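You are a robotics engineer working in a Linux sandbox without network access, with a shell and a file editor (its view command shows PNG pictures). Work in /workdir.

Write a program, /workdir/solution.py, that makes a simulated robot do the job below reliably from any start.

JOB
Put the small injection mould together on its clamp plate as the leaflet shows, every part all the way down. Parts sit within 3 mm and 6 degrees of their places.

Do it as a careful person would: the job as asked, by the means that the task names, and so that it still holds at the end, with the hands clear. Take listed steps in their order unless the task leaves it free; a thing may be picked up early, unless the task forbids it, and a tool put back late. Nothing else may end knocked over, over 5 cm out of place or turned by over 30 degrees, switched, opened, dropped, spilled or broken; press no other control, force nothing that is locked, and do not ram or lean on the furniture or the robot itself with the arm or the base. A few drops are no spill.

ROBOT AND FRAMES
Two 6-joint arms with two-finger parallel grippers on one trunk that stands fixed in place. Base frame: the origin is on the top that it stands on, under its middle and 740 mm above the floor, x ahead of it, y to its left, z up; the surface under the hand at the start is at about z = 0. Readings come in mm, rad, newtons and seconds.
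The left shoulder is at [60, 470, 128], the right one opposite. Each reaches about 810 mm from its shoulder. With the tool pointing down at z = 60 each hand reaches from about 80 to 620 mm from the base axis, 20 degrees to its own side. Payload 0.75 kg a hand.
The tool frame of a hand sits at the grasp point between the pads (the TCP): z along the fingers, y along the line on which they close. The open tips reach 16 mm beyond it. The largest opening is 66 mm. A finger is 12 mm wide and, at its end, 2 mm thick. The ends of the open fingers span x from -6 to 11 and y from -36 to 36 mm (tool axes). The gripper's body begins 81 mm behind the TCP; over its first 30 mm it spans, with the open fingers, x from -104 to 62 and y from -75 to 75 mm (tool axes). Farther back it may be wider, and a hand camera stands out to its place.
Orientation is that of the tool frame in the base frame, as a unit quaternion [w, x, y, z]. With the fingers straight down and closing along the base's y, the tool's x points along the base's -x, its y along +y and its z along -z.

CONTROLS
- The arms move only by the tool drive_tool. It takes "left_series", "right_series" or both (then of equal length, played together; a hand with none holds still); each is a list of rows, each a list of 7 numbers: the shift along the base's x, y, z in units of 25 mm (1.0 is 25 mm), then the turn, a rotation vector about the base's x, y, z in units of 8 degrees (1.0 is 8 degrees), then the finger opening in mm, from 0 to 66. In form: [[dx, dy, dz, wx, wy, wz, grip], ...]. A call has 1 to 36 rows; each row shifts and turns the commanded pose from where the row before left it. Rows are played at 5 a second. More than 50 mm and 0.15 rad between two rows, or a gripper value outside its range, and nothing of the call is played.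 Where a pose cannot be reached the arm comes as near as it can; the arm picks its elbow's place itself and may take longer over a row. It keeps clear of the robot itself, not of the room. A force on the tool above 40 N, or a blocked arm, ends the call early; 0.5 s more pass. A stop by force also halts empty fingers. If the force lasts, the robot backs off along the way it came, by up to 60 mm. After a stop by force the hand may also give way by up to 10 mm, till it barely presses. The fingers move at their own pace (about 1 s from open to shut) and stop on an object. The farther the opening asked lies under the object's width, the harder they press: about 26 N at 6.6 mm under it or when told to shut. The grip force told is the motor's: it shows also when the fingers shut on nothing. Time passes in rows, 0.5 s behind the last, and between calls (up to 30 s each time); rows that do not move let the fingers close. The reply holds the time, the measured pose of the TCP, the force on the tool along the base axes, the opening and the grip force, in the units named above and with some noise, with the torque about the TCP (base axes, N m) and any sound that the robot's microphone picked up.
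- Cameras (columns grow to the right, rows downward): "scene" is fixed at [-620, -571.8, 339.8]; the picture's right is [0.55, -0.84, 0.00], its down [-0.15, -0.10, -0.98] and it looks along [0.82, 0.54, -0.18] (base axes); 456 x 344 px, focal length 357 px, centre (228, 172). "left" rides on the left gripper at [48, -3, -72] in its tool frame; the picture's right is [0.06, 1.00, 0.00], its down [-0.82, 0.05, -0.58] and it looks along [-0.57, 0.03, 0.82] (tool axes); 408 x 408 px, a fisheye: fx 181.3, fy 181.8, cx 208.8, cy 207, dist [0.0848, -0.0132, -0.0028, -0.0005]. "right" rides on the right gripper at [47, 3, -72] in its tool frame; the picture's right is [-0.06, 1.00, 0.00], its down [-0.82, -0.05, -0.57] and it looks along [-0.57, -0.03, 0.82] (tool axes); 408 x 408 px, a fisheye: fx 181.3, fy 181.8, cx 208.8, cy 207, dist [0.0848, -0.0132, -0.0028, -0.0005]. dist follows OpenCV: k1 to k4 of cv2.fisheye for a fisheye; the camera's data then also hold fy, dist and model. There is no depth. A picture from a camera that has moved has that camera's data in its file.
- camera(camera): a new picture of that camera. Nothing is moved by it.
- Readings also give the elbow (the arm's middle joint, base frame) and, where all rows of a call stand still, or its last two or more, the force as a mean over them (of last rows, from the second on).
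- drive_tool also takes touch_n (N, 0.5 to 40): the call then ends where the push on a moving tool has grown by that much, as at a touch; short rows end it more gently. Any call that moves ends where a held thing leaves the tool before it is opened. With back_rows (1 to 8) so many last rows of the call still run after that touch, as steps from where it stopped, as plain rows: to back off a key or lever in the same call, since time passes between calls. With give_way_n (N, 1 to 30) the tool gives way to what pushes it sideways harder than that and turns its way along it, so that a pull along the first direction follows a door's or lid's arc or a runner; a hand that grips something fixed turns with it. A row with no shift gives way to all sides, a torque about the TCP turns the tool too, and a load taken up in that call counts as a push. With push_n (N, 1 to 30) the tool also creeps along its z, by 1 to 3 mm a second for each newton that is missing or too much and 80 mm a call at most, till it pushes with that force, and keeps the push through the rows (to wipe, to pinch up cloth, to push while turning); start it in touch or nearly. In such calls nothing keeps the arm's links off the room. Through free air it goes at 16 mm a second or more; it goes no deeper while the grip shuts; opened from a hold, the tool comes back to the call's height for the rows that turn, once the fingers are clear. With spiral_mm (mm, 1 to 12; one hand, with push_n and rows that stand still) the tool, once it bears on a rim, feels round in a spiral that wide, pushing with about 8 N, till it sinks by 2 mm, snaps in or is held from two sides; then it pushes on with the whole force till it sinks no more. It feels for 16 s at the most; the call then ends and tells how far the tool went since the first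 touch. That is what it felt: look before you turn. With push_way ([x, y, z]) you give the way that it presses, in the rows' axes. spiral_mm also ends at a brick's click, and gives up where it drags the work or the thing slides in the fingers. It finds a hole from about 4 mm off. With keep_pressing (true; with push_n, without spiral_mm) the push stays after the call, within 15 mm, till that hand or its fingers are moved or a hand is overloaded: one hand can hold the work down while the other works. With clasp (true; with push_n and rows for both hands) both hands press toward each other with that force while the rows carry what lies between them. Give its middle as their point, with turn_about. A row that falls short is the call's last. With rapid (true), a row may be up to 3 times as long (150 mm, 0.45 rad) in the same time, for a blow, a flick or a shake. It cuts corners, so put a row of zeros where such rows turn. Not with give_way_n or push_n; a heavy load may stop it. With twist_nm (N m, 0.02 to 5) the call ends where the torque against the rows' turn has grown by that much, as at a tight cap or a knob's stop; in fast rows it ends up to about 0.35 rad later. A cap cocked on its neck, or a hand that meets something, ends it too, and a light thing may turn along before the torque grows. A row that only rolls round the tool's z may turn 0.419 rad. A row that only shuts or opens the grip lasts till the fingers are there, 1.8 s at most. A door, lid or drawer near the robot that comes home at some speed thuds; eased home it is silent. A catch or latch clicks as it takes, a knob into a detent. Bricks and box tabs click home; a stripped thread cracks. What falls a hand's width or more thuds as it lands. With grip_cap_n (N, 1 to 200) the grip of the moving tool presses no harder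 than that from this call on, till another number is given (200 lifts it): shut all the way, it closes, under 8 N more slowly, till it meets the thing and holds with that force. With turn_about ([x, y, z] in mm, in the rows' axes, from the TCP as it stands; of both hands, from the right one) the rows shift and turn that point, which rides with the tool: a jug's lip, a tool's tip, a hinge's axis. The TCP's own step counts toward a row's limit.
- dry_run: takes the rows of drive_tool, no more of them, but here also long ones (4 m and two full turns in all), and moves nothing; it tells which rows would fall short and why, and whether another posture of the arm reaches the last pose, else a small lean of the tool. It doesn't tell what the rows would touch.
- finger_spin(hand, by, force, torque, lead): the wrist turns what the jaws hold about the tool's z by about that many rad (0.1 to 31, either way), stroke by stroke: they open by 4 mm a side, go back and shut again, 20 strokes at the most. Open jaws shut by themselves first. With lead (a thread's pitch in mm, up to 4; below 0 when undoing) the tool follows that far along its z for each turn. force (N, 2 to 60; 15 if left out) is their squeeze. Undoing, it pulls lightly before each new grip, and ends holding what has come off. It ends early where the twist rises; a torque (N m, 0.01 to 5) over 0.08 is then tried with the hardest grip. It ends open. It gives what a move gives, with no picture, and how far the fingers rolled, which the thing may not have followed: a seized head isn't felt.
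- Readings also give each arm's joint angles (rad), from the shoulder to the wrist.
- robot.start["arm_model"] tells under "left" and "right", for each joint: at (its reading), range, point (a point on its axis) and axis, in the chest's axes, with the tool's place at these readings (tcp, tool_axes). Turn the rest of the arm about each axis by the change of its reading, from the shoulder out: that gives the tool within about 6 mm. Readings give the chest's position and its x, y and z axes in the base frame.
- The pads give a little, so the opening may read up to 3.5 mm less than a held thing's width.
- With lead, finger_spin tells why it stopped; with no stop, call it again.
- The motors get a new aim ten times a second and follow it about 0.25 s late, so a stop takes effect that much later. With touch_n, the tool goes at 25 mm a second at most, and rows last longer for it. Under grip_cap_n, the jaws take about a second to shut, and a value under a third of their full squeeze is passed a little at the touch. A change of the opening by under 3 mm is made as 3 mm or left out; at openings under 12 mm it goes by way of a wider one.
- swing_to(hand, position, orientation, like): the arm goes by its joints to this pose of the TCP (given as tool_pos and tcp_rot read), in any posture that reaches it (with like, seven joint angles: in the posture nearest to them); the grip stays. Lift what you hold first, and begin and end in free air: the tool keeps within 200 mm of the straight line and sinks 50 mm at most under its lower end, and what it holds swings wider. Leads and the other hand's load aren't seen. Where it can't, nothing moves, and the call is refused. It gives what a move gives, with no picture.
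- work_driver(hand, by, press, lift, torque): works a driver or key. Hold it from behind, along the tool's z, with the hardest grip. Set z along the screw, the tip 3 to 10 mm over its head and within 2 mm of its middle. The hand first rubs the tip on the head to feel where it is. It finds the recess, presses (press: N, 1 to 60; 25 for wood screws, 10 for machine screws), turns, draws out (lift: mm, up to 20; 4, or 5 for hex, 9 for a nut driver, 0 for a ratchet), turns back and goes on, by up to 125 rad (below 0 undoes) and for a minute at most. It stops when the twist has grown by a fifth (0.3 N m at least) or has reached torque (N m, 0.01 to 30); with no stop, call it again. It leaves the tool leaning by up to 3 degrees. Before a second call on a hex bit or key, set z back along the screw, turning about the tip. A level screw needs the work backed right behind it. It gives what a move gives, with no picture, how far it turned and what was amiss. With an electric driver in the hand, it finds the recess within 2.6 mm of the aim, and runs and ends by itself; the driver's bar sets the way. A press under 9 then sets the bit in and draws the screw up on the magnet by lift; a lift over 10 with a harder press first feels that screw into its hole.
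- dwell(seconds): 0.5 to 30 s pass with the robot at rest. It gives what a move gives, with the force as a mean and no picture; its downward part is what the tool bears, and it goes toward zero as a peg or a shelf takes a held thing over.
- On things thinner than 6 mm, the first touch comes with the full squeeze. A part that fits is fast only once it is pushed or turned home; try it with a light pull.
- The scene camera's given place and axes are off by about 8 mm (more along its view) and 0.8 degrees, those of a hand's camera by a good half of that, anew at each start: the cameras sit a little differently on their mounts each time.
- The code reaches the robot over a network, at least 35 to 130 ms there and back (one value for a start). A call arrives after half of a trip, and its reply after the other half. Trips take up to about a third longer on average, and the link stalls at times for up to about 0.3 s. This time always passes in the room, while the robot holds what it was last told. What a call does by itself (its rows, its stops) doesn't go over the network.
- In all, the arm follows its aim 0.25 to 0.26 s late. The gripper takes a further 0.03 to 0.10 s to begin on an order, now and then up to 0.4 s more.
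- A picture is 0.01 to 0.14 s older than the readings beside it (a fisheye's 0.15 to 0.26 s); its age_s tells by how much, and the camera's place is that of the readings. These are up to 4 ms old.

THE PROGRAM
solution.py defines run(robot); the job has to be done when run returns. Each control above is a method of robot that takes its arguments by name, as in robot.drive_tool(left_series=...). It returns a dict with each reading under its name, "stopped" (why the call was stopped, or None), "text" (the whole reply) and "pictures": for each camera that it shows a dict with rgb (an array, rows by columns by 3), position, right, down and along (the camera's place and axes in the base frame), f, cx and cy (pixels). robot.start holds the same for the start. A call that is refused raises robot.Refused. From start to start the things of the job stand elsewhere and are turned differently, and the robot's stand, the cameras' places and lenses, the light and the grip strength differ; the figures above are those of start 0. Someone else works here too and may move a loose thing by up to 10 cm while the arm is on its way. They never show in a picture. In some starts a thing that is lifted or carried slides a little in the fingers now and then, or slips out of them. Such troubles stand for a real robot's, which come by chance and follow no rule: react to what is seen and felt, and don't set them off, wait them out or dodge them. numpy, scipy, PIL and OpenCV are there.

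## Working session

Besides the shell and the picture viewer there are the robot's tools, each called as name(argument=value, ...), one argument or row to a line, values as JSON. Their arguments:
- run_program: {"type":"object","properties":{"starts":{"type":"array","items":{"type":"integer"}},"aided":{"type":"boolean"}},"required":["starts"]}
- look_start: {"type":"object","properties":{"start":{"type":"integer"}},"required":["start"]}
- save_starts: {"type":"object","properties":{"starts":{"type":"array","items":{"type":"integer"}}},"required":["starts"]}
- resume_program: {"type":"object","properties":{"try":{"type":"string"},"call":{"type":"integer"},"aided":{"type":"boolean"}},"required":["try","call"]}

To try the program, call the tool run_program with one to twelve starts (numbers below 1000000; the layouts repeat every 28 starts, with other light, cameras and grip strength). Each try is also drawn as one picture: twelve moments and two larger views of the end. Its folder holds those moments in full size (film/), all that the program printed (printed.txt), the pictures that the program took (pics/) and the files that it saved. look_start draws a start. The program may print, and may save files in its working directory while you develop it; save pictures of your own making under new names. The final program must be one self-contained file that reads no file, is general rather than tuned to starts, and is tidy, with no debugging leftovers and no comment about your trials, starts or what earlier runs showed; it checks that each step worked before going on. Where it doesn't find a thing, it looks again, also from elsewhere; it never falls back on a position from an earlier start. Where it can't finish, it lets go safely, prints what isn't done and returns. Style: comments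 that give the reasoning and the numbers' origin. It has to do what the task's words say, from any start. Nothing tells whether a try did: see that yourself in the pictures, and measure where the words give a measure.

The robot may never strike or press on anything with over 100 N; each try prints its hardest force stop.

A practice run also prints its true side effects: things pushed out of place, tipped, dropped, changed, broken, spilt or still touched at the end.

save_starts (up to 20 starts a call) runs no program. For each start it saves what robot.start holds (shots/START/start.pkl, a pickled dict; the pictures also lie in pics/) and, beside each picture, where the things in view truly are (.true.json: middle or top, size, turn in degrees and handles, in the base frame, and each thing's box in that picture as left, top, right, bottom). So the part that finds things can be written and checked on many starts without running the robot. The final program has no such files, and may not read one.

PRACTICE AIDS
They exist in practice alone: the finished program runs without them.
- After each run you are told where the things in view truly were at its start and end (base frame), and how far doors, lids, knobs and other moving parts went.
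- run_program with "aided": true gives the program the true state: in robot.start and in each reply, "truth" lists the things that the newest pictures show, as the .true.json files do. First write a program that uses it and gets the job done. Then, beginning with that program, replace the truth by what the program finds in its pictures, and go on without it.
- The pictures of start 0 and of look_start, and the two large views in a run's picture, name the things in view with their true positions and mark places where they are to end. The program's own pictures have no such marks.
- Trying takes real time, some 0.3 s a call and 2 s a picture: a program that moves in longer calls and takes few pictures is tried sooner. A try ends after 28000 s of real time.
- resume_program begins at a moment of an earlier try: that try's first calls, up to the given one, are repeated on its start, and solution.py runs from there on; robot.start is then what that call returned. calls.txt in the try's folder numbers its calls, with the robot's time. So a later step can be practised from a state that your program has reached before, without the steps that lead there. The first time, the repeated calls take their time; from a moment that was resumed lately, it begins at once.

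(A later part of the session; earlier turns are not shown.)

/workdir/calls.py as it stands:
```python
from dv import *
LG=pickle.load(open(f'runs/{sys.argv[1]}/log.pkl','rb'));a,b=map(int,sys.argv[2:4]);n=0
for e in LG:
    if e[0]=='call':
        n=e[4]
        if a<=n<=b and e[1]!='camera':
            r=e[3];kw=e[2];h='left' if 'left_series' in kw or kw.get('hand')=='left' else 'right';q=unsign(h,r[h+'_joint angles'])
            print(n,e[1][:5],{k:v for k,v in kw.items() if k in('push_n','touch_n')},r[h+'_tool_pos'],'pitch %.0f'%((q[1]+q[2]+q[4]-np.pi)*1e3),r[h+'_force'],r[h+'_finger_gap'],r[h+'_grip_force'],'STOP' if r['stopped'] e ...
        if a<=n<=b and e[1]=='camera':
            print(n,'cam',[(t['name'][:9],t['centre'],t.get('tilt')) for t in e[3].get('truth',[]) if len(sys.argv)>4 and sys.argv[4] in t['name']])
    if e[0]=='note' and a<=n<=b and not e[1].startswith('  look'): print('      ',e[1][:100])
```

```bash
cd /workdir && python3 ov.py 034_start225 204 211 217 238 240 256 -s 3 -b 134,90,284,240 && python3 calls.py 034_start225 204 251 | cut -c1-150
```

```text
204 cam []
205 drive {} [50.6, 79.9, 39.9] pitch -66 [-0.6, 0.0, 2.6] 28.6 0.0 
206 drive {'touch_n': 20} [50.4, 81.7, 32.7] pitch -47 [0.1, -0.1, 2.2] 28.6 0.0 
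207 drive {'touch_n': 20} [49.7, 81.7, 31.8] pitch -45 [1.1, 0.8, 1.7] 28.6 0.1 
208 drive {'touch_n': 20} [49.1, 81.7, 31.8] pitch -47 [0.3, -1.3, 2.0] 28.6 0.1 
       pick off [-1.27  0.23  1.53 -0.3  -0.17 -0.23]
209 drive {} [49.2, 81.9, 30.5] pitch -43 [-1.2, 3.0, 2.6] 11.5 25.0 
210 drive {} [48.7, 82.2, 162.6] pitch -42 [-0.4, -0.2, -3.1] 11.5 24.8 
211 cam []
           held [-1.82  0.09 31.51] [-0.25 -2.45 -0.03] gap 11.50
212 drive {} [144.9, -41.6, 161.2] pitch 2 [-2.2, 9.2, -1.9] 11.5 24.8 
       vantage 0.86 [-0.1  -0.09]
213 cam []
           held [-2.16  0.14 31.98] [-0.11 -2.39 -0.01] gap 11.50
214 drive {} [144.8, -41.6, 161.3] pitch 0 [-0.9, 4.1, -1.6] 11.5 24.7 
215 cam []
           held [-2.38  0.17 32.33] [-0.11 -2.28 -0.01] gap 11.50
216 drive {} [145.0, -44.1, 136.9] pitch -7 [2.2, -7.4, 0.2] 11.5 25.1 
217 cam []
           held [-2.53  0.23 32.46] [-0.07 -2.29 -0.01] gap 11.50
218 drive {} [143.5, -44.2, 138.4] pitch -9 [1.8, -9.7, 1.1] 11.5 25.2 
219 drive {} [144.2, -43.4, 137.6] pitch -5 [-0.5, -1.7, -2.0] 11.5 24.5 
       miss 0.24 height 8.70
220 drive {'touch_n': 20} [144.1, -43.0, 124.7] pitch 19 [-1.9, 8.0, 4.7] 11.5 24.7 
       engaged True -4.37
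221 drive {} [141.8, -42.6, 123.3] pitch 22 [0.4, -1.0, 11.8] 11.2 24.9 
          press 5 3 1.43
222 swing {} [141.8, -42.5, 123.3] pitch 24 [0.3, -1.2, 4.5] 11.2 25.3 
       engaged False -5.76
223 drive {'touch_n': 20} [142.6, -43.7, 122.8] pitch -4 [0.6, -6.0, 7.1] 11.2 25.3 
       lowered False 17.89
224 drive {} [137.5, -41.9, 121.7] pitch 9 [-1.8, -0.1, 12.5] 11.2 24.6 
          press 6 6 1.16
225 drive {} [135.2, -42.3, 120.7] pitch 3 [-1.6, -0.8, 14.2] 11.2 25.1 
          press 6 6 2.14
226 drive {} [134.9, -42.2, 120.6] pitch 8 [-1.5, -0.6, 17.4] 11.2 25.1 
          press 6 6 2.25
227 drive {} [135.1, -39.8, 109.4] pitch 28 [-2.0, 1.9, 9.1] 11.2 24.7 
          press 12 6 13.54
228 drive {} [135.0, -40.7, 108.1] pitch 12 [-1.6, 0.3, 22.7] 11.2 25.1 
          press 12 6 14.79
229 drive {} [134.6, -41.6, 108.1] pitch 6 [-0.3, -0.9, 22.2] 11.2 25.0 
          press 12 6 14.80
230 drive {} [134.7, -41.8, 108.1] pitch 5 [-1.4, 3.1, 26.8] 11.2 24.8 
          press 19 4 14.77
231 drive {} [134.8, -41.7, 108.1] pitch 4 [-0.1, -0.3, 6.2] 11.2 24.3 STOP
       ODD 231 stopped in row 6 (left hand): the force on the tool passed its limit at 40 N (the readings a
232 swing {} [134.8, -41.7, 108.2] pitch 4 [1.6, -4.3, 5.0] 11.2 25.2 
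          press 27 0 14.71
233 swing {} [134.7, -41.7, 108.2] pitch 4 [1.7, -4.7, 4.6] 11.2 25.0 
       pressed 7.24
234 drive {} [134.5, -41.9, 108.6] pitch 2 [-1.1, 3.9, -0.7] 25.2 0.0 
235 drive {} [133.5, -41.2, 153.4] pitch 2 [0.5, -0.6, -3.0] 25.2 0.1 
236 drive {} [133.8, -40.9, 155.4] pitch -4 [3.1, -7.5, 0.8] 65.5 0.1 
       FAILED the core insert is not all the way down
       cost 0.33 [np.float64(0.3), np.float64(0.0)]
       PLAN core insert -20.00 left  pitch 8.00 at [143.81 -48.72  77.15] posture -1 to None clamp [148.32 
237 drive {} [139.6, -45.5, 163.9] pitch -116 [0.8, -8.1, 0.3] 65.5 0.1 
238 cam []
239 drive {} [145.1, -42.4, 150.8] pitch -114 [1.2, -10.1, 2.4] 28.6 0.0 
240 cam []
241 drive {} [141.3, -47.3, 122.0] pitch -147 [-0.5, -4.5, 15.7] 28.6 1.0 
242 drive {} [140.5, -47.9, 121.9] pitch -149 [1.4, 0.8, 10.3] 28.6 0.2 
243 drive {} [140.0, -48.3, 121.7] pitch -149 [0.5, 2.1, 12.7] 28.6 0.3 
244 drive {} [137.9, -52.5, 120.6] pitch -155 [-1.8, 1.9, 12.3] 29.1 1.6 
245 drive {} [143.2, -42.5, 121.9] pitch -136 [0.5, -6.5, 8.7] 28.6 0.7 
246 drive {'touch_n': 20} [142.6, -44.0, 122.0] pitch -138 [-1.8, 10.2, 18.0] 28.6 0.2 
247 drive {'touch_n': 20} [141.2, -47.4, 122.0] pitch -142 [-2.6, 6.6, 17.0] 28.8 0.9 
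248 drive {'touch_n': 20} [139.1, -51.2, 120.7] pitch -144 [-2.0, 0.0, 16.7] 29.1 1.5 
       pick off [ -3.55 -10.02  14.11  -2.13   0.47   0.11]
249 drive {} [151.2, -51.1, 116.9] pitch -145 [5.2, -3.5, 14.8] 0.0 18.9 
250 drive {} [144.2, -47.9, 99.0] pitch -103 [0.9, -1.0, 5.3] 29.1 0.4 
       FAILED the fingers missed the core insert
       cost 0.34 [np.float64(0.3), np.float64(0.0)]
       PLAN core insert -20.00 left  pitch 8.00 at [143.2  -47.22  74.3 ] posture -1 to None clamp [148.33 
251 drive {} [144.2, -46.7, 147.3] pitch -87 [0.4, -1.0, -4.3] 29.1 0.1 
```

View /workdir/v/a.png

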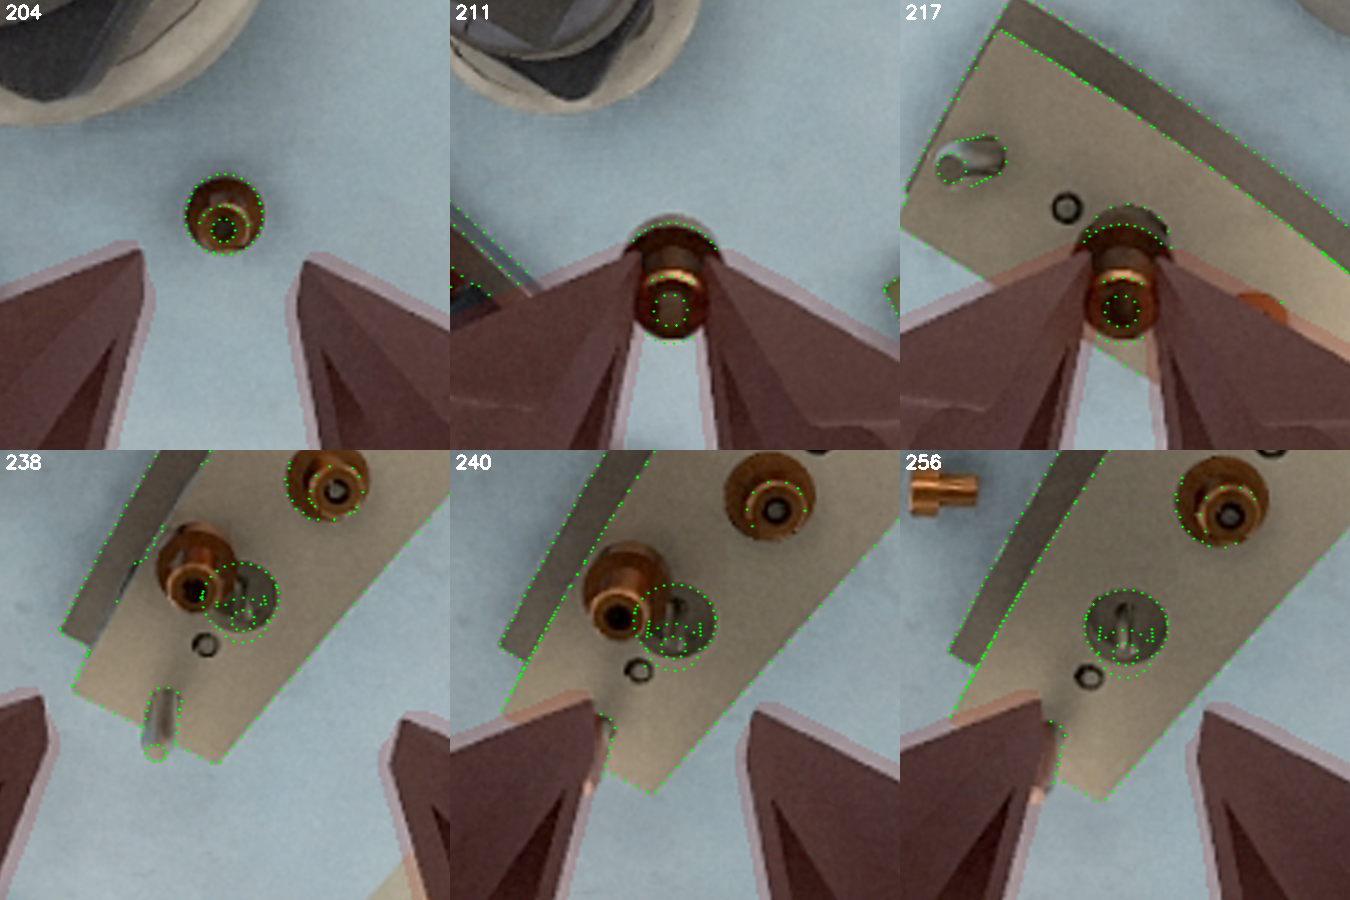

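```bash
cd /workdir && wc -l src/*.py && cat src/p7_job.py
```

```text
    18 src/p0_head.py
   127 src/p1_geom.py
   241 src/p2_model.py
   283 src/p3_vision.py
   381 src/p4_world.py
   251 src/p5_arm.py
   187 src/p6_plan.py
   460 src/p7_job.py
  1948 total

# ---------------------------------------------------------------------------------------------
# The job
# ---------------------------------------------------------------------------------------------

# Where a hand's camera goes to look for things: x, y toward the arm's own side, z.
VIEWS = [(150, 80, 330), (130, 280, 330), (170, 170, 260), (90, 220, 260), (230, 280, 280)]
# Light pushes (N) with a sway (mm), under which a part that binds works its way down.
WRIGGLE = [(6, 6), (12, 6)]
# Ever wider twists in tool axes within which a held part is sought. Between flat pads it can only
# slide along x and z and turn about y.
SLIDES = [(0.3, 0.2, 0.3, 0.004, 0.008, 0.004), (3, 0.3, 3, 0.01, 0.08, 0.01),
          (7, 0.3, 6, 0.02, 0.2, 0.02)]


def lever_of(shape):
    """How far from a part's middle a wrong turn of it begins to matter."""
    return {EJECTOR: 17, SPACER: 12}.get(shape, 8 if shape.round else 62)


class Job:
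    """The steps of the work. Each checks its result, and raises Failed if that is amiss."""

    def __init__(self, robot):
        self.world = World()
        self.arms = [Arm(robot, self.world, name) for name in SIDE]
        self.busy = list(self.arms)  # the arms that are not parked
        for arm in self.arms:
            self.world.see_fingers(arm, Picture(robot.start["pictures"][arm.name]), arm.gap)

    # Getting about

    def go(self, arm, tool):
        """Bring the tool to a pose above the work."""
        if not arm.synced:
            arm.sync()
        goal = arm.reaches(tool, -0.04)
        if goal is None:
            raise Failed("a pose is out of reach")
        if not arm.move(route(arm, goal), 25 if arm.load() else 40):
            raise Failed("the arm was stopped on its way")

    def rise(self, arm):
        """Straight up until the fingertips, or what they hold, are over all that stands about."""
        tallest = max(body.shape.height for body in self.world.bodies if body.parent is not arm)
        clear = max(TRAVEL, tallest + 15)
        for aside in 0, 15, 30, 0:
            lowest = arm.load().pose()[2, 3] if arm.load() else apply(arm.pose(), 16 * Z)[2]
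            if lowest > clear - 12 or arm.move(arm.line(shift(z=clear - lowest) @ arm.pose()), 14):
                return
            self.back_off(arm, aside)  # the robot may be keeping the gripper off its post
        raise Failed("the arm was stopped on its way up")

    @staticmethod
    def back_off(arm, by):
        """A short way toward the open middle of the table, away from the post and the feet."""
        way = (250, 0) - arm.pose()[:2, 3]
        arm.move(arm.line(shift(*by * way / norm(way), 4) @ arm.pose()), 5, touch=True)

    def park(self, arm):
        """Up and out to the arm's own side, clear of the work and of the other arm."""
        side = SIDE[arm.name]
        self.rise(arm)
        self.go(arm, pose(hand_down(-side * 30 * DEG), (250, side * 480, 290)))
        self.busy.remove(arm)

    def take_turn(self, arm):
        """Only one arm is out at a time. It begins with its fingers open."""
        for other in list(self.busy):
            if other is not arm:
                self.park(other)
        self.busy = [arm]
        self.rise(arm)
        if arm.grip < OPEN:
            arm.set_grip(OPEN)

    # Finding things

    def view(self, arm, x, y, z):
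        """Look from a place of the camera, with the fingers toward the other arm."""
        self.take_turn(arm)
        camera = pose(hand_down(-SIDE[arm.name] * 90 * DEG), (x, y, z))
        self.go(arm, camera @ shift(*-arm.nominal_mount[:3, 3]))
        arm.look()

    def survey(self):
        """Each hand looks its half of the table over."""
        for arm in self.arms[::-1]:
            self.park(arm)
        for arm in self.arms:
            for x, y, z in VIEWS[:2]:
                self.view(arm, x, SIDE[arm.name] * y, z)

    def inspect(self, body):
        """Tell which way up a fallen part lies, by a look from near by and from its side."""
        near, options = body.pose(), []
        for arm, yaw, back in itertools.product(self.arms, (90, -90, 0, 180), (45, 75, 105, 135)):
            # The part stays on the camera's axis, between the fingers. Plates show only from aside.
            grip = (pose(hand_down(yaw * DEG), Z * body.shape.height)
                    @ shift(*-back * arm.nominal_mount[:3, 2]))
            if body.shape.radius < 40 or abs(yaw) == 90 and back > 100:
                cost = stand_cost(arm, near, grip, OPEN, max(0, TRAVEL - near[2, 3] - back))
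                options.append((cost + back / 20 + (arm not in self.busy), arm, near @ grip))
        cost, arm, tool = min(options, key=lambda option: option[0])
        if cost < 30:
            self.take_turn(arm)
            self.go(arm, shift(z=max(0, TRAVEL + 16 - tool[2, 3])) @ tool)
            arm.move(arm.line(tool), 20)
            body.lost = True
            arm.look()

    def find(self, part):
        """The bodies of a kind that are yet to be fitted, after looking from place to place until
        there is one. One that has fallen comes first: it may lie in the others' way."""
        bodies = [b for b in self.world.bodies if b.shape.part is part]
        bodies = [b for b in bodies if b.fallen] or bodies
        views = [(arm, x, SIDE[arm.name] * y, z) for arm in self.arms for x, y, z in VIEWS]
        last = next((b.pose() for b in bodies if b.known()), np.eye(4))
        views.sort(key=lambda view: norm(last[:2, 3] - view[1:3]))
        if bodies[0].fallen:
            views.insert(0, (self.busy[0], *last[:2, 3], 240))
        for k, view in enumerate([None] + views + views):
            if k == len(views) + 1 and part is not self.world.mould.shape:
                bodies[0].drop(last)  # something may have knocked it over
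            try:
                if view:
                    self.view(*view)
                for body in bodies:
                    if body.fallen and not body.lost:
                        self.inspect(body)
            except Failed:
                continue
            found = [b for b in bodies if b.known() and not (b.lost or b.parent and b.parent.lost)]
            if found:
                return found
        raise Failed(f"no {part.name} is to be seen")

    def plan(self, part, seat):
        """Choose the arm, the part, the grips for taking and for putting, and a spot on the table
        if it can't go straight to its seat: it has to be righted, or no arm has room at both ends.
        A cost of 30 means that the gripper lacks 7 mm of room, and one of 300 that it lacks 23."""
        self.find(self.world.mould.shape)
        bodies, seat = self.find(part), self.world.mould.pose() @ seat
        first = bodies[0]
        spots = free_spots(self.world, first, (seat[:2, 3] + first.pose()[:2, 3]) / 2)[:12:3]

        def goals(body, spots):
            if body.shape is part:
                return [seat]
            return [spot @ flat(0, 0, k * 30 * DEG) @ body.shape.righted
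                    for spot in spots for k in range(12)]

        options = []
        for body, arm in itertools.product(bodies, self.arms):
            cost, goal, take, put = best_plan(arm, body, body.pose(), goals(body, spots))
            options.append((cost, arm, body, take, put, None if goal is seat else goal))
        if min(option[0] for option in options) > 30:
            # Just to be moved, a part that is short enough may also be taken by its ends.
            short = not first.shape.round and first.shape.outline[0] < OPEN - 10
            yaws = [0] if first.shape.round else [0, 60, 120]
            for spot in [spot @ flat(0, 0, yaw * DEG) for spot in spots for yaw in yaws]:
                onward = min(best_plan(a, first, spot, goals(first, [spot]))[0] for a in self.arms)
                for arm, by_ends in itertools.product(self.arms, {False, short}):
                    cost, _, take, put = best_plan(arm, first, first.pose(), [spot], by_ends)
                    options.append((cost + onward + 15, arm, first, take, put, spot))
        cost, *plan = min(options, key=lambda option: option[0] + (option[1] not in self.busy))
        note("cost", cost, [round(o[0], 1) for o in options[:4]])
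        if cost > 300:
            raise Failed(f"there is no way to carry the {part.name}")
        return plan

    # Handling a part

    def grasp(self, arm, body, grip):
        """Close the fingers on a part, after two looks at it on the way down."""
        shape, carried, planned = body.shape, inverse(grip), body.pose()
        width, tips = width_in(shape, grip), GRIPS[shape][1]
        self.take_turn(arm)

        def check():
            missed, moved = body not in arm.look(), inverse(planned) @ body.pose()
            if missed and body.missed:
                body.drop(planned)  # twice in a row: it no longer stands as it did
            body.missed = missed
            # The grip was chosen for its room, which holds only near the planned place.
            strayed = norm(moved[:2, 3]) > 12 or abs(yaw_of(moved)) > 20 * DEG
            if missed or strayed or body.shape is not shape:
                raise Failed(f"the {shape.name} is not where it was")

        near = max(45, shape.outline[2] - tips + 20)
        self.go(arm, shift(z=max(TRAVEL - planned[2, 3], near)) @ planned @ grip)
        check()
        arm.grip = min(OPEN, width + 16)
        arm.move(arm.line(shift(z=near) @ body.pose() @ grip), 20)
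        check()
        lever = 8 if shape.round else 30
        if shape.outline[2] - tips > 6:
            arm.line_up(carried, shift(z=shape.outline[2] - tips) @ body.pose(), lever, 1.5)
        arm.line_up(carried, body.pose(), lever, 2.0)
        for _ in range(3):
            height = arm.correction(carried, body.pose(), lever)[1]
            if height < 1.5 or not arm.move(arm.sunk(carried, height), 4, touch=True):
                break
        note("pick off", to_twist(inverse(body.pose()) @ arm.pose() @ carried) * (1, 1, 1, 57, 57, 57))
        arm.set_grip(0)
        if abs(arm.gap + 1.5 - width) > 3.5:  # the pads give by up to 3.5 mm
            arm.set_grip(width + 16)
            raise Failed(f"the fingers missed the {shape.name}")
        # Closing has centred the part between the pads.
        local = inverse(arm.pose()) @ body.pose()
        local[1, 3] = 0
        body.put(local, arm, np.zeros((6, 6)))
        self.let_slide(body, (1.5, 0.6, 1.5, 0.02, 0.025, 0.02))
        arm.forget(0.3)
        if shape.radius > 50 and distance_to_robot(apply(arm.pose(), envelope(arm)[0])).min() < 8:
            self.back_off(arm, 10)  # a plate that scrapes on an arm's foot tilts in the fingers

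    @staticmethod
    def let_slide(body, by):
        """Allow for a held part's having moved between the pads by this much, in tool axes."""
        a = adjoint(inverse(body.local) @ shift(*PAD))
        body.loosen(a @ np.diag(np.square(by)) @ a.T)

    def measure(self, arm):
        """Look, and make sure of how the held part sits. Returns all that is seen."""
        body = arm.load()
        for slide in SLIDES:
            self.let_slide(body, slide)
            seen = arm.look()
            if body in seen:
                break
            arm.set_grip(0)  # the opening tells whether it is there at all
        else:
            raise Failed(f"the {body.shape.name} doesn't show in the hand")
        # Held by its top 5 mm, a part tilts at the first touch, so it is put down and taken anew.
        # Only the bush can't stand on the table. A slide under 4.5 mm may be an error of sight.
        tips = apply(inverse(body.local), PAD + 4 * Z)[2]
        top = body.shape.box[2] if body.shape.box else body.shape.height
        if tips > max(GRIPS[body.shape][1] + 4.5, top - 5) and body.shape is not BUSH:
            raise Failed(f"the {body.shape.name} has slid to the fingertips")
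        return seen

    def release(self, arm, shape, *place):
        """Let go of the held part, which then has this shape and place, and rise from it."""
        body = arm.load()
        arm.set_grip(width_in(body.shape, body.local) + 12)
        body.shape = shape
        body.put(*place)
        arm.forget(0.3)
        self.rise(arm)
        arm.set_grip(OPEN)

    def set_down(self, arm, spot):
        """Put the held part on the table."""
        body = arm.load()
        self.rise(arm)
        self.go(arm, shift(z=TRAVEL) @ spot @ inverse(body.local))
        for _ in range(2):
            arm.move(arm.line(shift(z=-6) @ spot @ inverse(body.local)), 5, touch=True)
            here = body.pose()
            if here[2, 3] < spot[2, 3] + 5:
                break
        else:
            raise Failed(f"something is in the way of the {body.shape.name}")
        ways_up = [(s, here @ body.shape.rest @ inverse(s.rest)) for s in POSTURES[body.shape.part]]
        shape, here = min(ways_up, key=lambda option: tilt_of(option[1]))
        here = flat(*here[:2, 3], yaw_of(here))
        self.release(arm, shape, here, None, ON_TABLE + spread(2, 0, 0, 0.03))

    def empty_hands(self):
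        """After a failed step: put down what is held."""
        for arm in self.arms:
            body = arm.load()
            if not body:
                continue
            near, grip = (170, SIDE[arm.name] * 200), inverse(body.local)
            spots = [spot @ flat(0, 0, yaw * DEG)
                     for spot in free_spots(self.world, body, near)[:40:4] for yaw in (0, 90, -90)]
            spots.sort(key=lambda spot: stand_cost(arm, spot, grip, OPEN, TRAVEL, body))
            for spot in spots[:12:4]:
                with contextlib.suppress(Failed):
                    self.set_down(arm, spot)
                if not arm.load():
                    break
            else:
                raise Failed(f"there is no room to put the {body.shape.name} down")

    def thread(self, arm, seat, meets):
        """Bring the held part over its seat and onto its pins or into its hole. Returns whether
        it went on."""
        body, mould = arm.load(), self.world.mould
        lever = lever_of(body.shape)

        def over():
            q = arm.reaches(self.above(seat, OVER) @ inverse(body.local), -0.04)
            if q is None:
                raise Failed("the seat is out of reach")
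            return q

        # A held plate hides the mould, so that is measured from beside it. From there only the
        # waist and the last joint turn, which leaves the other joints' errors as they are.
        planned = mould.pose()
        self.rise(arm)
        self.go(arm, arm.pose(vantage(arm, over(), mould)))
        note("vantage", self.world.share_from(arm, arm.q, mould), (arm.q - over())[[0, 5]] / DEG)
        if mould not in self.measure(arm) or norm(mould.pose()[:2, 3] - planned[:2, 3]) > 20:
            raise Failed("the clamp plate is not where it was")
        arm.move([np.r_[over()[0], arm.q[1:5], over()[5]]], 20)
        if meets < 100:
            arm.line_up(body.local, self.above(seat, OVER - 8), lever, 3.0)
            self.measure(arm)
        arm.line_up(body.local, self.above(seat, meets), lever, 1.5)
        self.measure(arm)
        arm.line_up(body.local, self.above(seat, meets), lever, 0.5)
        note("miss", arm.correction(body.local, self.above(seat, meets), lever)[2], "height", self.height(body) - meets)
        # The shoulder alone runs truest, and the first millimetres are the ones that count.
        # The arm gives about 1 mm for each N, so a part that misses bears on the pin with 10 N.
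        arm.move(arm.sunk(body.local, self.height(body) - meets + 8), 4, touch=True)
        note("engaged", not arm.stopped, self.height(body) - meets)
        if self.height(body) > meets - 4.5:
            # A small part's distance from the camera can be 4 mm off: feel round for the way in.
            arm.press([(5, 3), (5, 5), (5, 7)], self.height(body) - meets + 5.5)
            note("engaged", False, self.height(body) - meets)
        return self.height(body) < meets - 4.5

    def above(self, seat, height):
        """The pose of a part at this height straight over its seat."""
        return self.world.mould.pose() @ shift(z=height - seat[2, 3]) @ seat

    def height(self, body):
        """The height of a part's underside over the clamp plate's."""
        return (inverse(self.world.mould.pose()) @ body.pose())[2, 3]

    def lower(self, arm, seat):
        """Slide the held part down till it touches. Returns how high over its seat it is felt."""
        body = arm.load()
        # An insert is only set into the mouth of its pocket: pushed hard there, it cocks and jams.
        stop = 7 if body.shape is INSERT else -8
        arm.move(arm.line(self.above(seat, seat[2, 3] + stop) @ inverse(body.local)), 5, touch=True)
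        note("lowered", False, self.height(body) - seat[2, 3])
        if body.shape is INSERT:
            # The grip keeps it upright. It slides till the fingertips come down on its flange.
            arm.press(WRIGGLE + [(19, 4), (27, 0)])
            return self.height(body) - seat[2, 3] + GRIPS[INSERT][1] - TOPS[INSERT][1]
        if self.height(body) - seat[2, 3] > 3:
            arm.press(WRIGGLE)
        felt = self.height(body) - seat[2, 3]
        return max(felt, 0) + 5 if body.shape is BUSH else felt  # the bush slides in the fingers

    def tamp(self, arm, body, grip, force):
        """Press a part down from above: in the fingers it would slide at about 20 N. Returns the
        height at which it is felt afterwards."""
        opening, top = TOPS[body.shape]
        carried = inverse(shift(z=top - GRIPS[body.shape][1]) @ grip)
        arm.grip = opening
        hover = max(20, TRAVEL - self.height(body) - top)
        self.go(arm, shift(z=hover) @ body.pose() @ inverse(carried))
        if body.shape.height > top:
            arm.line_up(carried, shift(z=body.shape.height - top) @ body.pose(), 8, 0.6)
        arm.line_up(carried, body.pose(), 8, 1.0)
        arm.move(arm.sunk(carried, arm.correction(carried, body.pose(), 8)[1] + 3), 4, touch=True)
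        note("pressed", (inverse(self.world.mould.pose()) @ arm.pose() @ carried)[2, 3])
        arm.press([(force, 0)])
        felt = (inverse(self.world.mould.pose()) @ arm.pose() @ carried)[2, 3]
        note("pressed", felt)
        arm.forget(0.5)
        self.take_turn(arm)
        return felt

    def sits(self, arm, body, seat, felt):
        """Whether a part that was let go is down on its seat. Both the height at which it was
        felt and the one that is seen may be 2 mm off, and 3 mm and 6 degrees are allowed."""
        mould, shown = self.world.mould, False
        if felt > 4.5:
            return False
        # The part is assumed to stand 3 mm high, so that the picture has to show that it doesn't.
        play = spread(0.9 if body.shape is SPRING else 0.4, 5, 0.3 / body.shape.radius, 0.01)
        for slant in 0.7, 0.45:
            body.put(shift(z=max(felt, 3)) @ seat, mould, play)
            arm.move([vantage(arm, arm.q, body, slant)])
            if body in arm.look() and body.support > 0.6:
                shown, off = True, to_twist(inverse(seat) @ body.local)
                note("verify", off * (1, 1, 1, 57, 57, 57), body.support)
                down = abs(off[2]) < (4 if felt < 2.5 else 2)
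                if down and norm(off[:2]) < 2.5 and norm(off[3:5]) < 4 * DEG:
                    return True
        if not shown:
            body.put(shift(z=felt) @ seat, mould, spread(0.5, 2, 0.02, 0.01))
        return not shown and abs(felt) < 2.5

    def place(self, arm, grip, seat, meets):
        """Take the held part to its seat, let go, and make sure that it is all the way down."""
        body, mould = arm.load(), self.world.mould
        # The part keeps its turn in the hand; a round one is taken to have the planned turn.
        facing = yaw_of(grip @ body.local)
        seat = seat @ flat(0, 0, facing if body.shape.round else np.pi * round(facing / np.pi))
        grip = flat(0, 0, -yaw_of(seat)) @ grip
        for _ in range(3):
            if self.thread(arm, seat, meets):
                felt = self.lower(arm, seat)
                # A plate that stops this high has missed one of its pins; pressing would wedge it.
                if felt < 6 or body.shape.round:
                    break
        else:
            raise Failed(f"the {body.shape.name} doesn't go on")
        note("pressed", felt)
        self.release(arm, body.shape, shift(z=felt) @ seat, mould, spread(0.4, 2, 0.01, 0.01))
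        mould.loosen(spread(1.0, 0, 0, 0.01))  # it is light enough to be pushed along
        # A push fit takes up to 25 N, and at 40 N the robot stops by itself.
        forces = [31, 31, 27]
        while not self.sits(arm, body, seat, felt):
            # An insert that has jammed in the mouth of its pocket only comes free upward.
            if not forces or body.shape is INSERT and felt > 6:
                body.loosen(spread(1.5, 2, 0.04, 0.03))
                raise Failed(f"the {body.shape.name} is not all the way down")
            felt = self.tamp(arm, body, grip, forces.pop()) - seat[2, 3]
        self.world.bodies.remove(body)
        mould.shape.parts.append((body.shape, seat[:3, 3]))

    def withdraw(self, arm):
        """At the end: take the hand clear. A load that found no room is let down where it is."""
        body = arm.load()
        try:
            if body:
                arm.move(arm.line(shift(z=-body.pose()[2, 3] - 6) @ arm.pose()), 5, touch=True)
                self.release(arm, body.shape, body.pose(), None, ASKEW)
            self.park(arm)
        except Failed as failure:
            print(f"The {arm.name} hand could not be parked ({failure}).")

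    def fit_part(self, part, x, z, meets):
        """One step of the leaflet, begun anew from where things then are until the part sits."""
        seat, reason = shift(x, 0, z), "it was only moved about"
        for _ in range(12):
            arm, body, take, put, spot = self.plan(part, seat)
            try:
                self.grasp(arm, body, take)
                self.rise(arm)
                self.measure(arm)
                if spot is None:
                    return self.place(arm, put, seat, meets)
                self.set_down(arm, spot @ flat(0, 0, yaw_of(put @ body.local)))
            except Failed as failure:
                reason = failure
                note("FAILED", failure)
            self.empty_hands()
        raise Failed(reason)


def run(robot):
    job = Job(robot)
    try:
        job.survey()
        for step in STEPS:
            job.fit_part(*step)
    except (Failed, robot.Refused, np.linalg.LinAlgError) as failure:
        left = ", ".join(step[0].name for step in STEPS[len(job.world.mould.shape.parts) - 1:])
        print(f"Not done: {left} ({failure}).")
    for arm in list(job.busy):
        job.withdraw(arm)
```

```bash
cd /workdir && cat src/p4_world.py
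```

```text
# ---------------------------------------------------------------------------------------------
# What is known: one Kalman filter over the poses of all things and the errors of both arms
# ---------------------------------------------------------------------------------------------

ON_TABLE = spread(0.0, 0.15, 0.001, 0.0)  # how exactly a thing lies flat on what bears it
ANYWHERE = spread(40.0, 0.0, 0.0, 0.5)
ASKEW = spread(0.0, 3.0, 0.08, 0.0)  # what has fallen may lean on something


class Body:
    """A pose in the frame of a parent: a body, a hand, or the table if there is none."""

    def __init__(self, world, shape, local=None, parent=None, covariance=np.zeros((6, 6))):
        self.world, self.shape, self.slot = world, shape, world.enrol(self, 6)
        self.put(local, parent, covariance)
        self.lost, self.fallen, self.missed, self.support = local is None, False, False, 0.0

    def put(self, local, parent, covariance):
        self.local, self.parent, self.lost = local, parent, False
        self.world.covariance[self.slot] = self.world.covariance[:, self.slot] = 0
        self.loosen(covariance)

    def drop(self, near):
        """Note that the body has fallen, and is to be sought near this pose."""
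        self.shape = self.shape.part
        self.put(flat(*near[:2, 3], 0), None, ON_TABLE)
        self.lost = self.fallen = True

    def loosen(self, covariance):
        self.world.covariance[self.slot, self.slot] += covariance

    def known(self):
        return self.local is not None and (not isinstance(self.parent, Body) or self.parent.known())

    def pose(self):
        return self.parent.pose() @ self.local if self.parent else self.local

    def motion(self):
        """How the body moves, as a twist in the base frame, with each of the filter's states."""
        m = self.parent.motion() if self.parent else np.zeros((6, len(self.world.covariance)))
        m[:, self.slot] = adjoint(self.pose())
        return m

    def correct(self, change):
        if self.local is not None:
            self.local = self.local @ from_twist(change)


class Hand:
    """Where a hand truly is. Each joint is off its reading by a fixed angle and by a small
    one that changes with posture and load, which add up to the 2 to 6 degrees that are given
    for the fingertips. The camera sits about 5 mm and half a degree off its nominal mount."""
    FIXED, VARYING = np.array([1.3, 1.2, 1.2, 2.5, 2.5, 2.5]) * DEG, 0.005

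    def __init__(self, world, name, q, camera):
        self.world, self.name, self.q = world, name, q
        self.slot, self.errors, self.q_seen = world.enrol(self, 12), np.zeros(12), q
        world.covariance[self.slot, self.slot] = np.diag(np.r_[self.FIXED, [self.VARYING] * 6] ** 2)
        self.nominal_mount = inverse(forward(name, q)[0]) @ camera
        self.camera = Body(world, None, self.nominal_mount, self, spread(3.5, 5.5, 0.008, 0.008))
        self.fingers = Body(world, None, np.eye(4), self)
        self.table = self.picture = None

    def load(self):
        return next((b for b in self.world.bodies if b.parent is self), None)

    def offset(self):
        return self.errors[:6] + self.errors[6:]

    def pose(self, q=None):
        return forward(self.name, (self.q if q is None else q) + self.offset())[0]

    def joints_for(self, tool):
        """The readings at which the tool truly has this pose; None beyond reach."""
        q = backward(self.name, tool)
        return None if q is None else q - self.offset()

    def motion(self):
        m = np.zeros((6, len(self.world.covariance)))
        m[:, self.slot] = np.tile(forward(self.name, self.q + self.offset())[1], 2)
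        return m

    def correct(self, change):
        self.errors += change

    def loosen(self):
        slot = slice(self.slot.start, self.slot.start + 6)
        self.world.covariance[slot, slot] += np.diag(self.FIXED / 2) ** 2

    def forget(self, kept):
        """Let the varying errors fade: kept is their correlation with what they were."""
        slot = slice(self.slot.start + 6, self.slot.stop)
        self.errors[6:] *= kept
        self.world.covariance[slot] *= kept
        self.world.covariance[:, slot] *= kept
        self.world.covariance[slot, slot] += np.eye(6) * self.VARYING ** 2 * (1 - kept ** 2)


class World:
    """The filter's states are a twist for each body and the joints' errors of each hand.
    A fit counts if over half of its edges show (its support) and it lies within 4.5 standard
    deviations of what was expected (its surprise), as 99.7 % of true ones do in six dimensions."""

    def __init__(self):
        self.covariance, self.members = np.zeros((0, 0)), []
        self.mould, self.block = Body(self, Mould()), Body(self, BLOCK)
        loose = [Body(self, shape)
                 for shape in (CORE, CAVITY, EJECTOR, RING, SPACER, SPACER, INSERT, INSERT)]
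        pocketed = [Body(self, shape, place, self.block, spread(0.6, 0.2, 0.02, 0.01))
                    for shape, places in POCKETS.items() for place in places]
        self.bodies = [self.mould, self.block] + loose + pocketed

    def enrol(self, member, size):
        start = len(self.covariance)
        self.covariance = np.pad(self.covariance, (0, size))
        self.members.append(member)
        return slice(start, start + size)

    def relative(self, hand, body):
        """The body's pose in the camera's frame, and how its twist follows the states."""
        t = body.pose()
        return (inverse(hand.camera.pose()) @ t,
                adjoint(inverse(t)) @ (body.motion() - hand.camera.motion()))

    def doubt(self, hand, body, axes=2):
        """By how many mm the body may be off its expected place in the camera's frame."""
        rows = self.relative(hand, body)[1][:axes]
        return np.sqrt(np.trace(rows @ self.covariance @ rows.T))

    def update(self, hand, body, fit):
        """An iterated Kalman update with a fitted pose. That is trusted to 0.1 mm at best, and
        less where edges are missing, since the rest may then be the wrong ones."""
        floor = spread(0.1, 0.15, 0.0012, 0.001) * (1 + 8 * ramp(fit.support, 0.9, 0.4)) ** 2
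        soften = np.linalg.inv(np.eye(6) + fit.info @ floor)
        info, pull, total = soften @ fit.info, soften @ fit.pull, np.zeros(len(self.covariance))
        for _ in range(3):
            expected, rows = self.relative(hand, body)
            cross = self.covariance @ rows.T
            gain = cross @ np.linalg.inv(np.eye(6) + info @ rows @ cross)
            astray = to_twist(inverse(expected) @ fit.pose) + rows @ total
            change = gain @ (info @ astray + pull) - total
            for member in self.members:
                member.correct(change[member.slot])
            total += change
        self.covariance -= gain @ info @ cross.T
        self.covariance = (self.covariance + self.covariance.T) / 2
        body.lost, body.support = False, fit.support

    def fit(self, hand, picture, body, slack=0.0, guess=None, reach=None):
        """Fit a body's edges, from its expected pose or a guess; slack widens the prior.
        The fit's surprise is its distance from the expected pose in standard deviations."""
        expected, rows = self.relative(hand, body)
        covariance = rows @ self.covariance @ rows.T + spread(0.3, 0.3, 0.004, 0.004)
        if reach is None:
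            doubt = np.sqrt(np.trace(covariance[:3, :3])) * picture.focal[0] / norm(expected[:3, 3])
            reach = min(14, 2.5 + 1.5 * doubt)
        reaches = [r for r in (14, 10, 7, 5, 3.5) if r < reach] + [2.5, 2.0]
        fit = Fit(picture, body.shape, expected if guess is None else guess, expected,
                  4 * covariance + slack, self.in_front(hand, body), [reach] + reaches)
        astray = to_twist(inverse(expected) @ fit.pose)
        if body.shape.round:
            astray[5] = 0
        fit.surprise = np.sqrt(astray @ np.linalg.solve(covariance, astray))
        return fit

    def fit_widely(self, hand, picture, body, tries, slack=0.0, guess=None):
        """The best supported of many fits that begin at poses drawn from what is to be expected.
        A guess from the colour search fixes the bearing and the yaw, but not distance and tilt."""
        expected, rows = self.relative(hand, body)
        doubt = rows @ self.covariance @ rows.T + slack
        if guess is None:
            best, guess = self.fit(hand, picture, body, slack), expected
        else:
            best, ray = self.fit(hand, picture, body, slack, guess, 4), inverse(guess)[:3, 3]
            info = np.diag([0, 0, 0, 0, 0, 1 / 0.02 ** 2])
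            info[:3, :3] = (np.eye(3) - np.outer(ray, ray) / (ray @ ray)) / 1.5 ** 2
            doubt = np.linalg.solve(np.eye(6) + doubt @ info, doubt)
        if best.seen < 12 and not np.any(slack):
            return best
        # The direction of the greatest doubt is stepped through evenly, the others are drawn.
        draws = np.random.default_rng(0).normal(size=(tries, 6))
        draws[:, -1] = sorted(np.linspace(-1, 1, tries) * tries ** 0.2, key=abs)
        variances, axes = np.linalg.eigh(doubt)
        for x in draws * np.sqrt(np.abs(variances)) @ axes.T:
            if best.support > 0.92:
                break
            fit = self.fit(hand, picture, body, slack, guess @ from_twist(1.3 * x), 4)
            best = max(best, fit, key=lambda f: f.support * f.seen ** 0.25)
        return best

    def in_front(self, hand, body):
        """What may hide a body: each shape, the camera in its frame, and a margin."""
        camera, others = hand.camera.pose(), []

        def cone(b):
            ray = apply(b.pose(), Z * b.shape.height / 2) - camera[:3, 3]
            size = np.hypot(b.shape.radius, b.shape.height / 2)
            return ray / norm(ray), np.arcsin(min(1, size / norm(ray)))

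        for b in self.bodies if body in self.bodies else ():
            if b is not body and b.known() and not b.lost:
                (ray, angle), (other_ray, other_angle) = cone(body), cone(b)
                if ray @ other_ray > np.cos(angle + other_angle):
                    margin = 0.4 if b is body.parent else 1.0
                    others.append((b.shape, inverse(b.pose()) @ camera, margin))
        return others

    def share_from(self, hand, q, body):
        """How much of a body's outline the hand's camera would see from these joints."""
        kept, hand.q = hand.q, q
        hand.picture.mask_fingers(hand.camera.local, hand.gap)
        place, others = self.relative(hand, body)[0], self.in_front(hand, body)
        hand.q = kept
        return in_view(hand.picture, body.shape, place, others)[4]

    def see(self, hand, data, gap):
        """Take in a picture. Returns the bodies that it confirms."""
        picture = hand.picture = Picture(data)
        q = backward(hand.name, camera_pose(data) @ inverse(hand.nominal_mount))
        hand.q = q + np.rint((hand.q - q) / (2 * np.pi)) * 2 * np.pi
        # The arm sags alike at any angle of the waist, and nearly so at any of the last joint.
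        hand.forget(np.exp(-norm((hand.q - hand.q_seen) * (0.5, 1.5, 1.5, 1, 1, 0.3)) ** 2 - 0.005))
        hand.q_seen = hand.q
        if not hand.load() and gap > OPEN - 2:
            self.see_fingers(hand, picture, gap)
        picture.mask_fingers(hand.camera.local, gap)
        if hand.table is None:
            hand.table = picture.table_colour(hand.camera.pose())
        picture.classify(hand.table)
        seen = []
        # The big things come first: they settle where the camera is, so that small ones, which
        # have twins, are not mistaken for each other.
        for body in sorted(self.bodies, key=lambda b: (b.parent is not hand, -b.shape.radius)):
            if body.fallen and body.lost:
                continue
            if body.known() and self.doubt(hand, body) > 8 > body.shape.radius - 30:
                continue
            if body.known() and self.follow(hand, picture, body):
                seen.append(body)
            elif body.lost and body.parent is None and self.discover(hand, picture, body, seen):
                seen.append(body)
        fallen = [body for body in self.bodies if body.fallen and body.lost]
        return seen + [body for body in fallen if self.recover(hand, picture, body)]

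    def see_fingers(self, hand, picture, gap):
        """Settle how the camera sits on the hand. That doesn't change, so one clear view does."""
        if hand.fingers.shape is None:
            hand.fingers.shape = Fingers(gap)
            fit = max((self.fit(hand, picture, hand.fingers, guess=guess, reach=3.5)
                       for guess in hand.fingers.shape.guesses(picture, hand.nominal_mount)),
                      key=lambda f: f.support)
            if fit.support > 0.84:
                self.update(hand, hand.fingers, fit)
            else:
                hand.fingers.shape = None

    def follow(self, hand, picture, body):
        """Confirm a body where it is expected; if it should show well but doesn't, it is lost."""
        if isinstance(body.parent, Hand) and body.parent is not hand:
            return False
        ray = body.pose()[:3, 3] - hand.camera.pose()[:3, 3]
        if body.parent is not hand and -ray[2] < STEEP * norm(ray):
            return False
        fit = self.fit_widely(hand, picture, body, 6 if self.doubt(hand, body, 3) < 4 else 40)
        if fit.seen < (16 if fit.share > 0.25 else 70):
            return False
        if fit.support > 0.8 and 4.5 < fit.surprise < 9:
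            # This is the thing all right, so it was nudged or the arm sags more than thought.
            body.loosen(spread(1.0, 0.3, 0.003, 0.015))
            hand.forget(0.5)
            fit = self.fit(hand, picture, body, guess=fit.pose, reach=2.5)
        if fit.support > 0.5 and fit.surprise < (6 if fit.support > 0.8 else 4.5):
            self.update(hand, body, fit)
            return True
        if fit.share > 0.6 and body.parent is None:
            body.lost = True
        return False

    def discover(self, hand, picture, body, seen):
        """Search the picture for a thing that stands on the table, not yet seen or moved."""
        camera = hand.camera.pose()
        taken = [b for b in self.bodies
                 if b.known() and body not in (b, b.parent) and b.parent is not hand
                 and (b in seen or b.shape.part is body.shape and not b.lost)]
        if body is self.mould:
            # The mould is known by any of its plates. Those on top have no table round them.
            places = [place @ shift(*-at)
                      for plate, at in body.shape.parts[::-1] if plate.radius > 50
                      for score, place in search(picture, camera, plate, at[2])
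                      if score > (0.15 if at[2] else 0.5)]
        else:
            places = [place for score, place in search(picture, camera, body.shape) if score > 0.5]
        for place in places:
            if any(norm(place[:2, 3] - b.pose()[:2, 3]) < (20 if b in seen else 35) for b in taken):
                continue
            before, other_way = body.local, place @ flat(0, 0, np.pi)
            if before is not None and abs(wrap(yaw_of(place) - yaw_of(before))) > np.pi / 2:
                place = other_way
            elif before is None and body is self.block:
                # The springs tell the block's two ends apart.
                springs = picture.patch("blue", inverse(place) @ camera, 38)[:, :2]
                springs = springs[(np.abs(springs) < (62, 16)).all(1)]
                if len(springs) < 10:
                    continue
                place = place if springs[:, 0].mean() < 0 else other_way
            guess = inverse(camera) @ place
            if before is not None and norm(place[:2, 3] - before[:2, 3]) < 50:
                fit = self.fit_widely(hand, picture, body, 16, guess=guess)
                if fit.support > 0.55 and fit.surprise < 4.5:
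                    self.update(hand, body, fit)
                    return True
            body.put(place, None, ON_TABLE + ANYWHERE)
            fit = self.fit_widely(hand, picture, body, 16, guess=guess)
            if fit.support > 0.85 and fit.surprise > 4.5 and body.shape.radius > 50:
                # A plate that fits this well does lie flat: it is the hand that was misjudged.
                hand.loosen()
                fit = self.fit(hand, picture, body, guess=fit.pose, reach=2.5)
            if fit.support > 0.55 and fit.share > 0.6 and fit.surprise < 4.5:
                self.update(hand, body, fit)
                return True
            body.put(before, None, ON_TABLE + spread(2, 0, 0, 0.03))
            body.lost = True
        return False

    def resting_places(self, picture, camera, body):
        """The shapes and poses that a fallen part may have: it may hang on its pins, stand in its
        pocket, or lie any way up on the table or on a plate."""
        part, mould = body.shape.part, self.mould
        things = [(s, mould.pose() @ shift(*at)) for s, at in mould.shape.parts]
        things += [(b.shape, b.pose()) for b in self.bodies[1:] if b.known() and not b.lost]
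        tops = [(round(at[2, 3] + s.box[2]), s.box[:2], inverse(at)) for s, at in things if s.box]

        def floor_under(place):
            return max([z for z, size, into in tops if np.all(2 * abs(into @ place)[:2, 3] < size)],
                       default=0)

        due, x, seat, meets = STEPS[len(mould.shape.parts) - 1]
        heights = np.arange(seat, meets, 8) if due is part else ()
        places = [(part, mould.pose() @ shift(x, 0, z)) for z in heights]
        places += [(part, at @ pocket)
                   for s, at in things if s is BLOCK for pocket in POCKETS.get(part, ())]
        if abs(floor_under(body.local) - body.local[2, 3]) < 8:
            places.append((body.shape, body.local))
        for shape, floor in itertools.product(POSTURES[part], {0, *(top[0] for top in tops)}):
            for score, place in search(picture, camera, shape, floor):
                if score > (0.1 if floor else 0.25) and floor_under(place) == floor:
                    if part.round and not shape.round:
                        place = by_silhouette(picture, camera, shape, place)
                    places.append((shape, place))
                    if shape is not part:
                        places.append((shape, place @ flat(0, 0, np.pi)))
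        twins = [at for s, at in things if s.part is part]
        return [(shape, place) for shape, place in places
                if all(norm((place - at)[:3, 3]) >= 14 for at in twins)]

    def recover(self, hand, picture, body):
        """Search the picture for a part that has fallen. Of all the ways that it may lie, the one
        is taken that best explains both the edges and the colours."""
        camera, part, before, options = hand.camera.pose(), body.shape.part, body.local, []
        for shape, place in self.resting_places(picture, camera, body):
            body.shape = shape
            body.put(place, None, ASKEW + ANYWHERE)
            fit = self.fit_widely(hand, picture, body, 8, guess=inverse(camera) @ place)
            if fit.support > 0.5 and fit.share > 0.5 and fit.seen > 20 and fit.surprise < 4.5:
                # The ejector plate's pins are a good part of its silhouette, but are not red.
                covered = overlap(picture, shape, fit.pose) * (1.4 if part is EJECTOR else 1)
                note("    candidate", (TIPPED.index(shape) if shape in TIPPED else -1), place[:3, 3], yaw_of(place) / DEG, fit.support, fit.matched, covered, fit.seen, fit.share, fit.surprise)
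                quality = (fit.support + 2 * fit.matched + 2 * covered) / 5 - fit.surprise / 70
                # Both faces of a plate have one outline: that which explains more edges is meant.
                rank = quality + (0.15 * np.log(fit.seen) if part.radius > 50 else 0)
                if covered > 0.3:
                    options.append((rank, quality, shape, place, fit))
        _, quality, *best = max(options, key=lambda option: option[0], default=(0, 0))
        if quality < 0.66:
            body.drop(before)
            return False
        body.shape, place, fit = best
        body.put(place, None, ASKEW + ANYWHERE)
        self.update(hand, body, fit)
        return True
```

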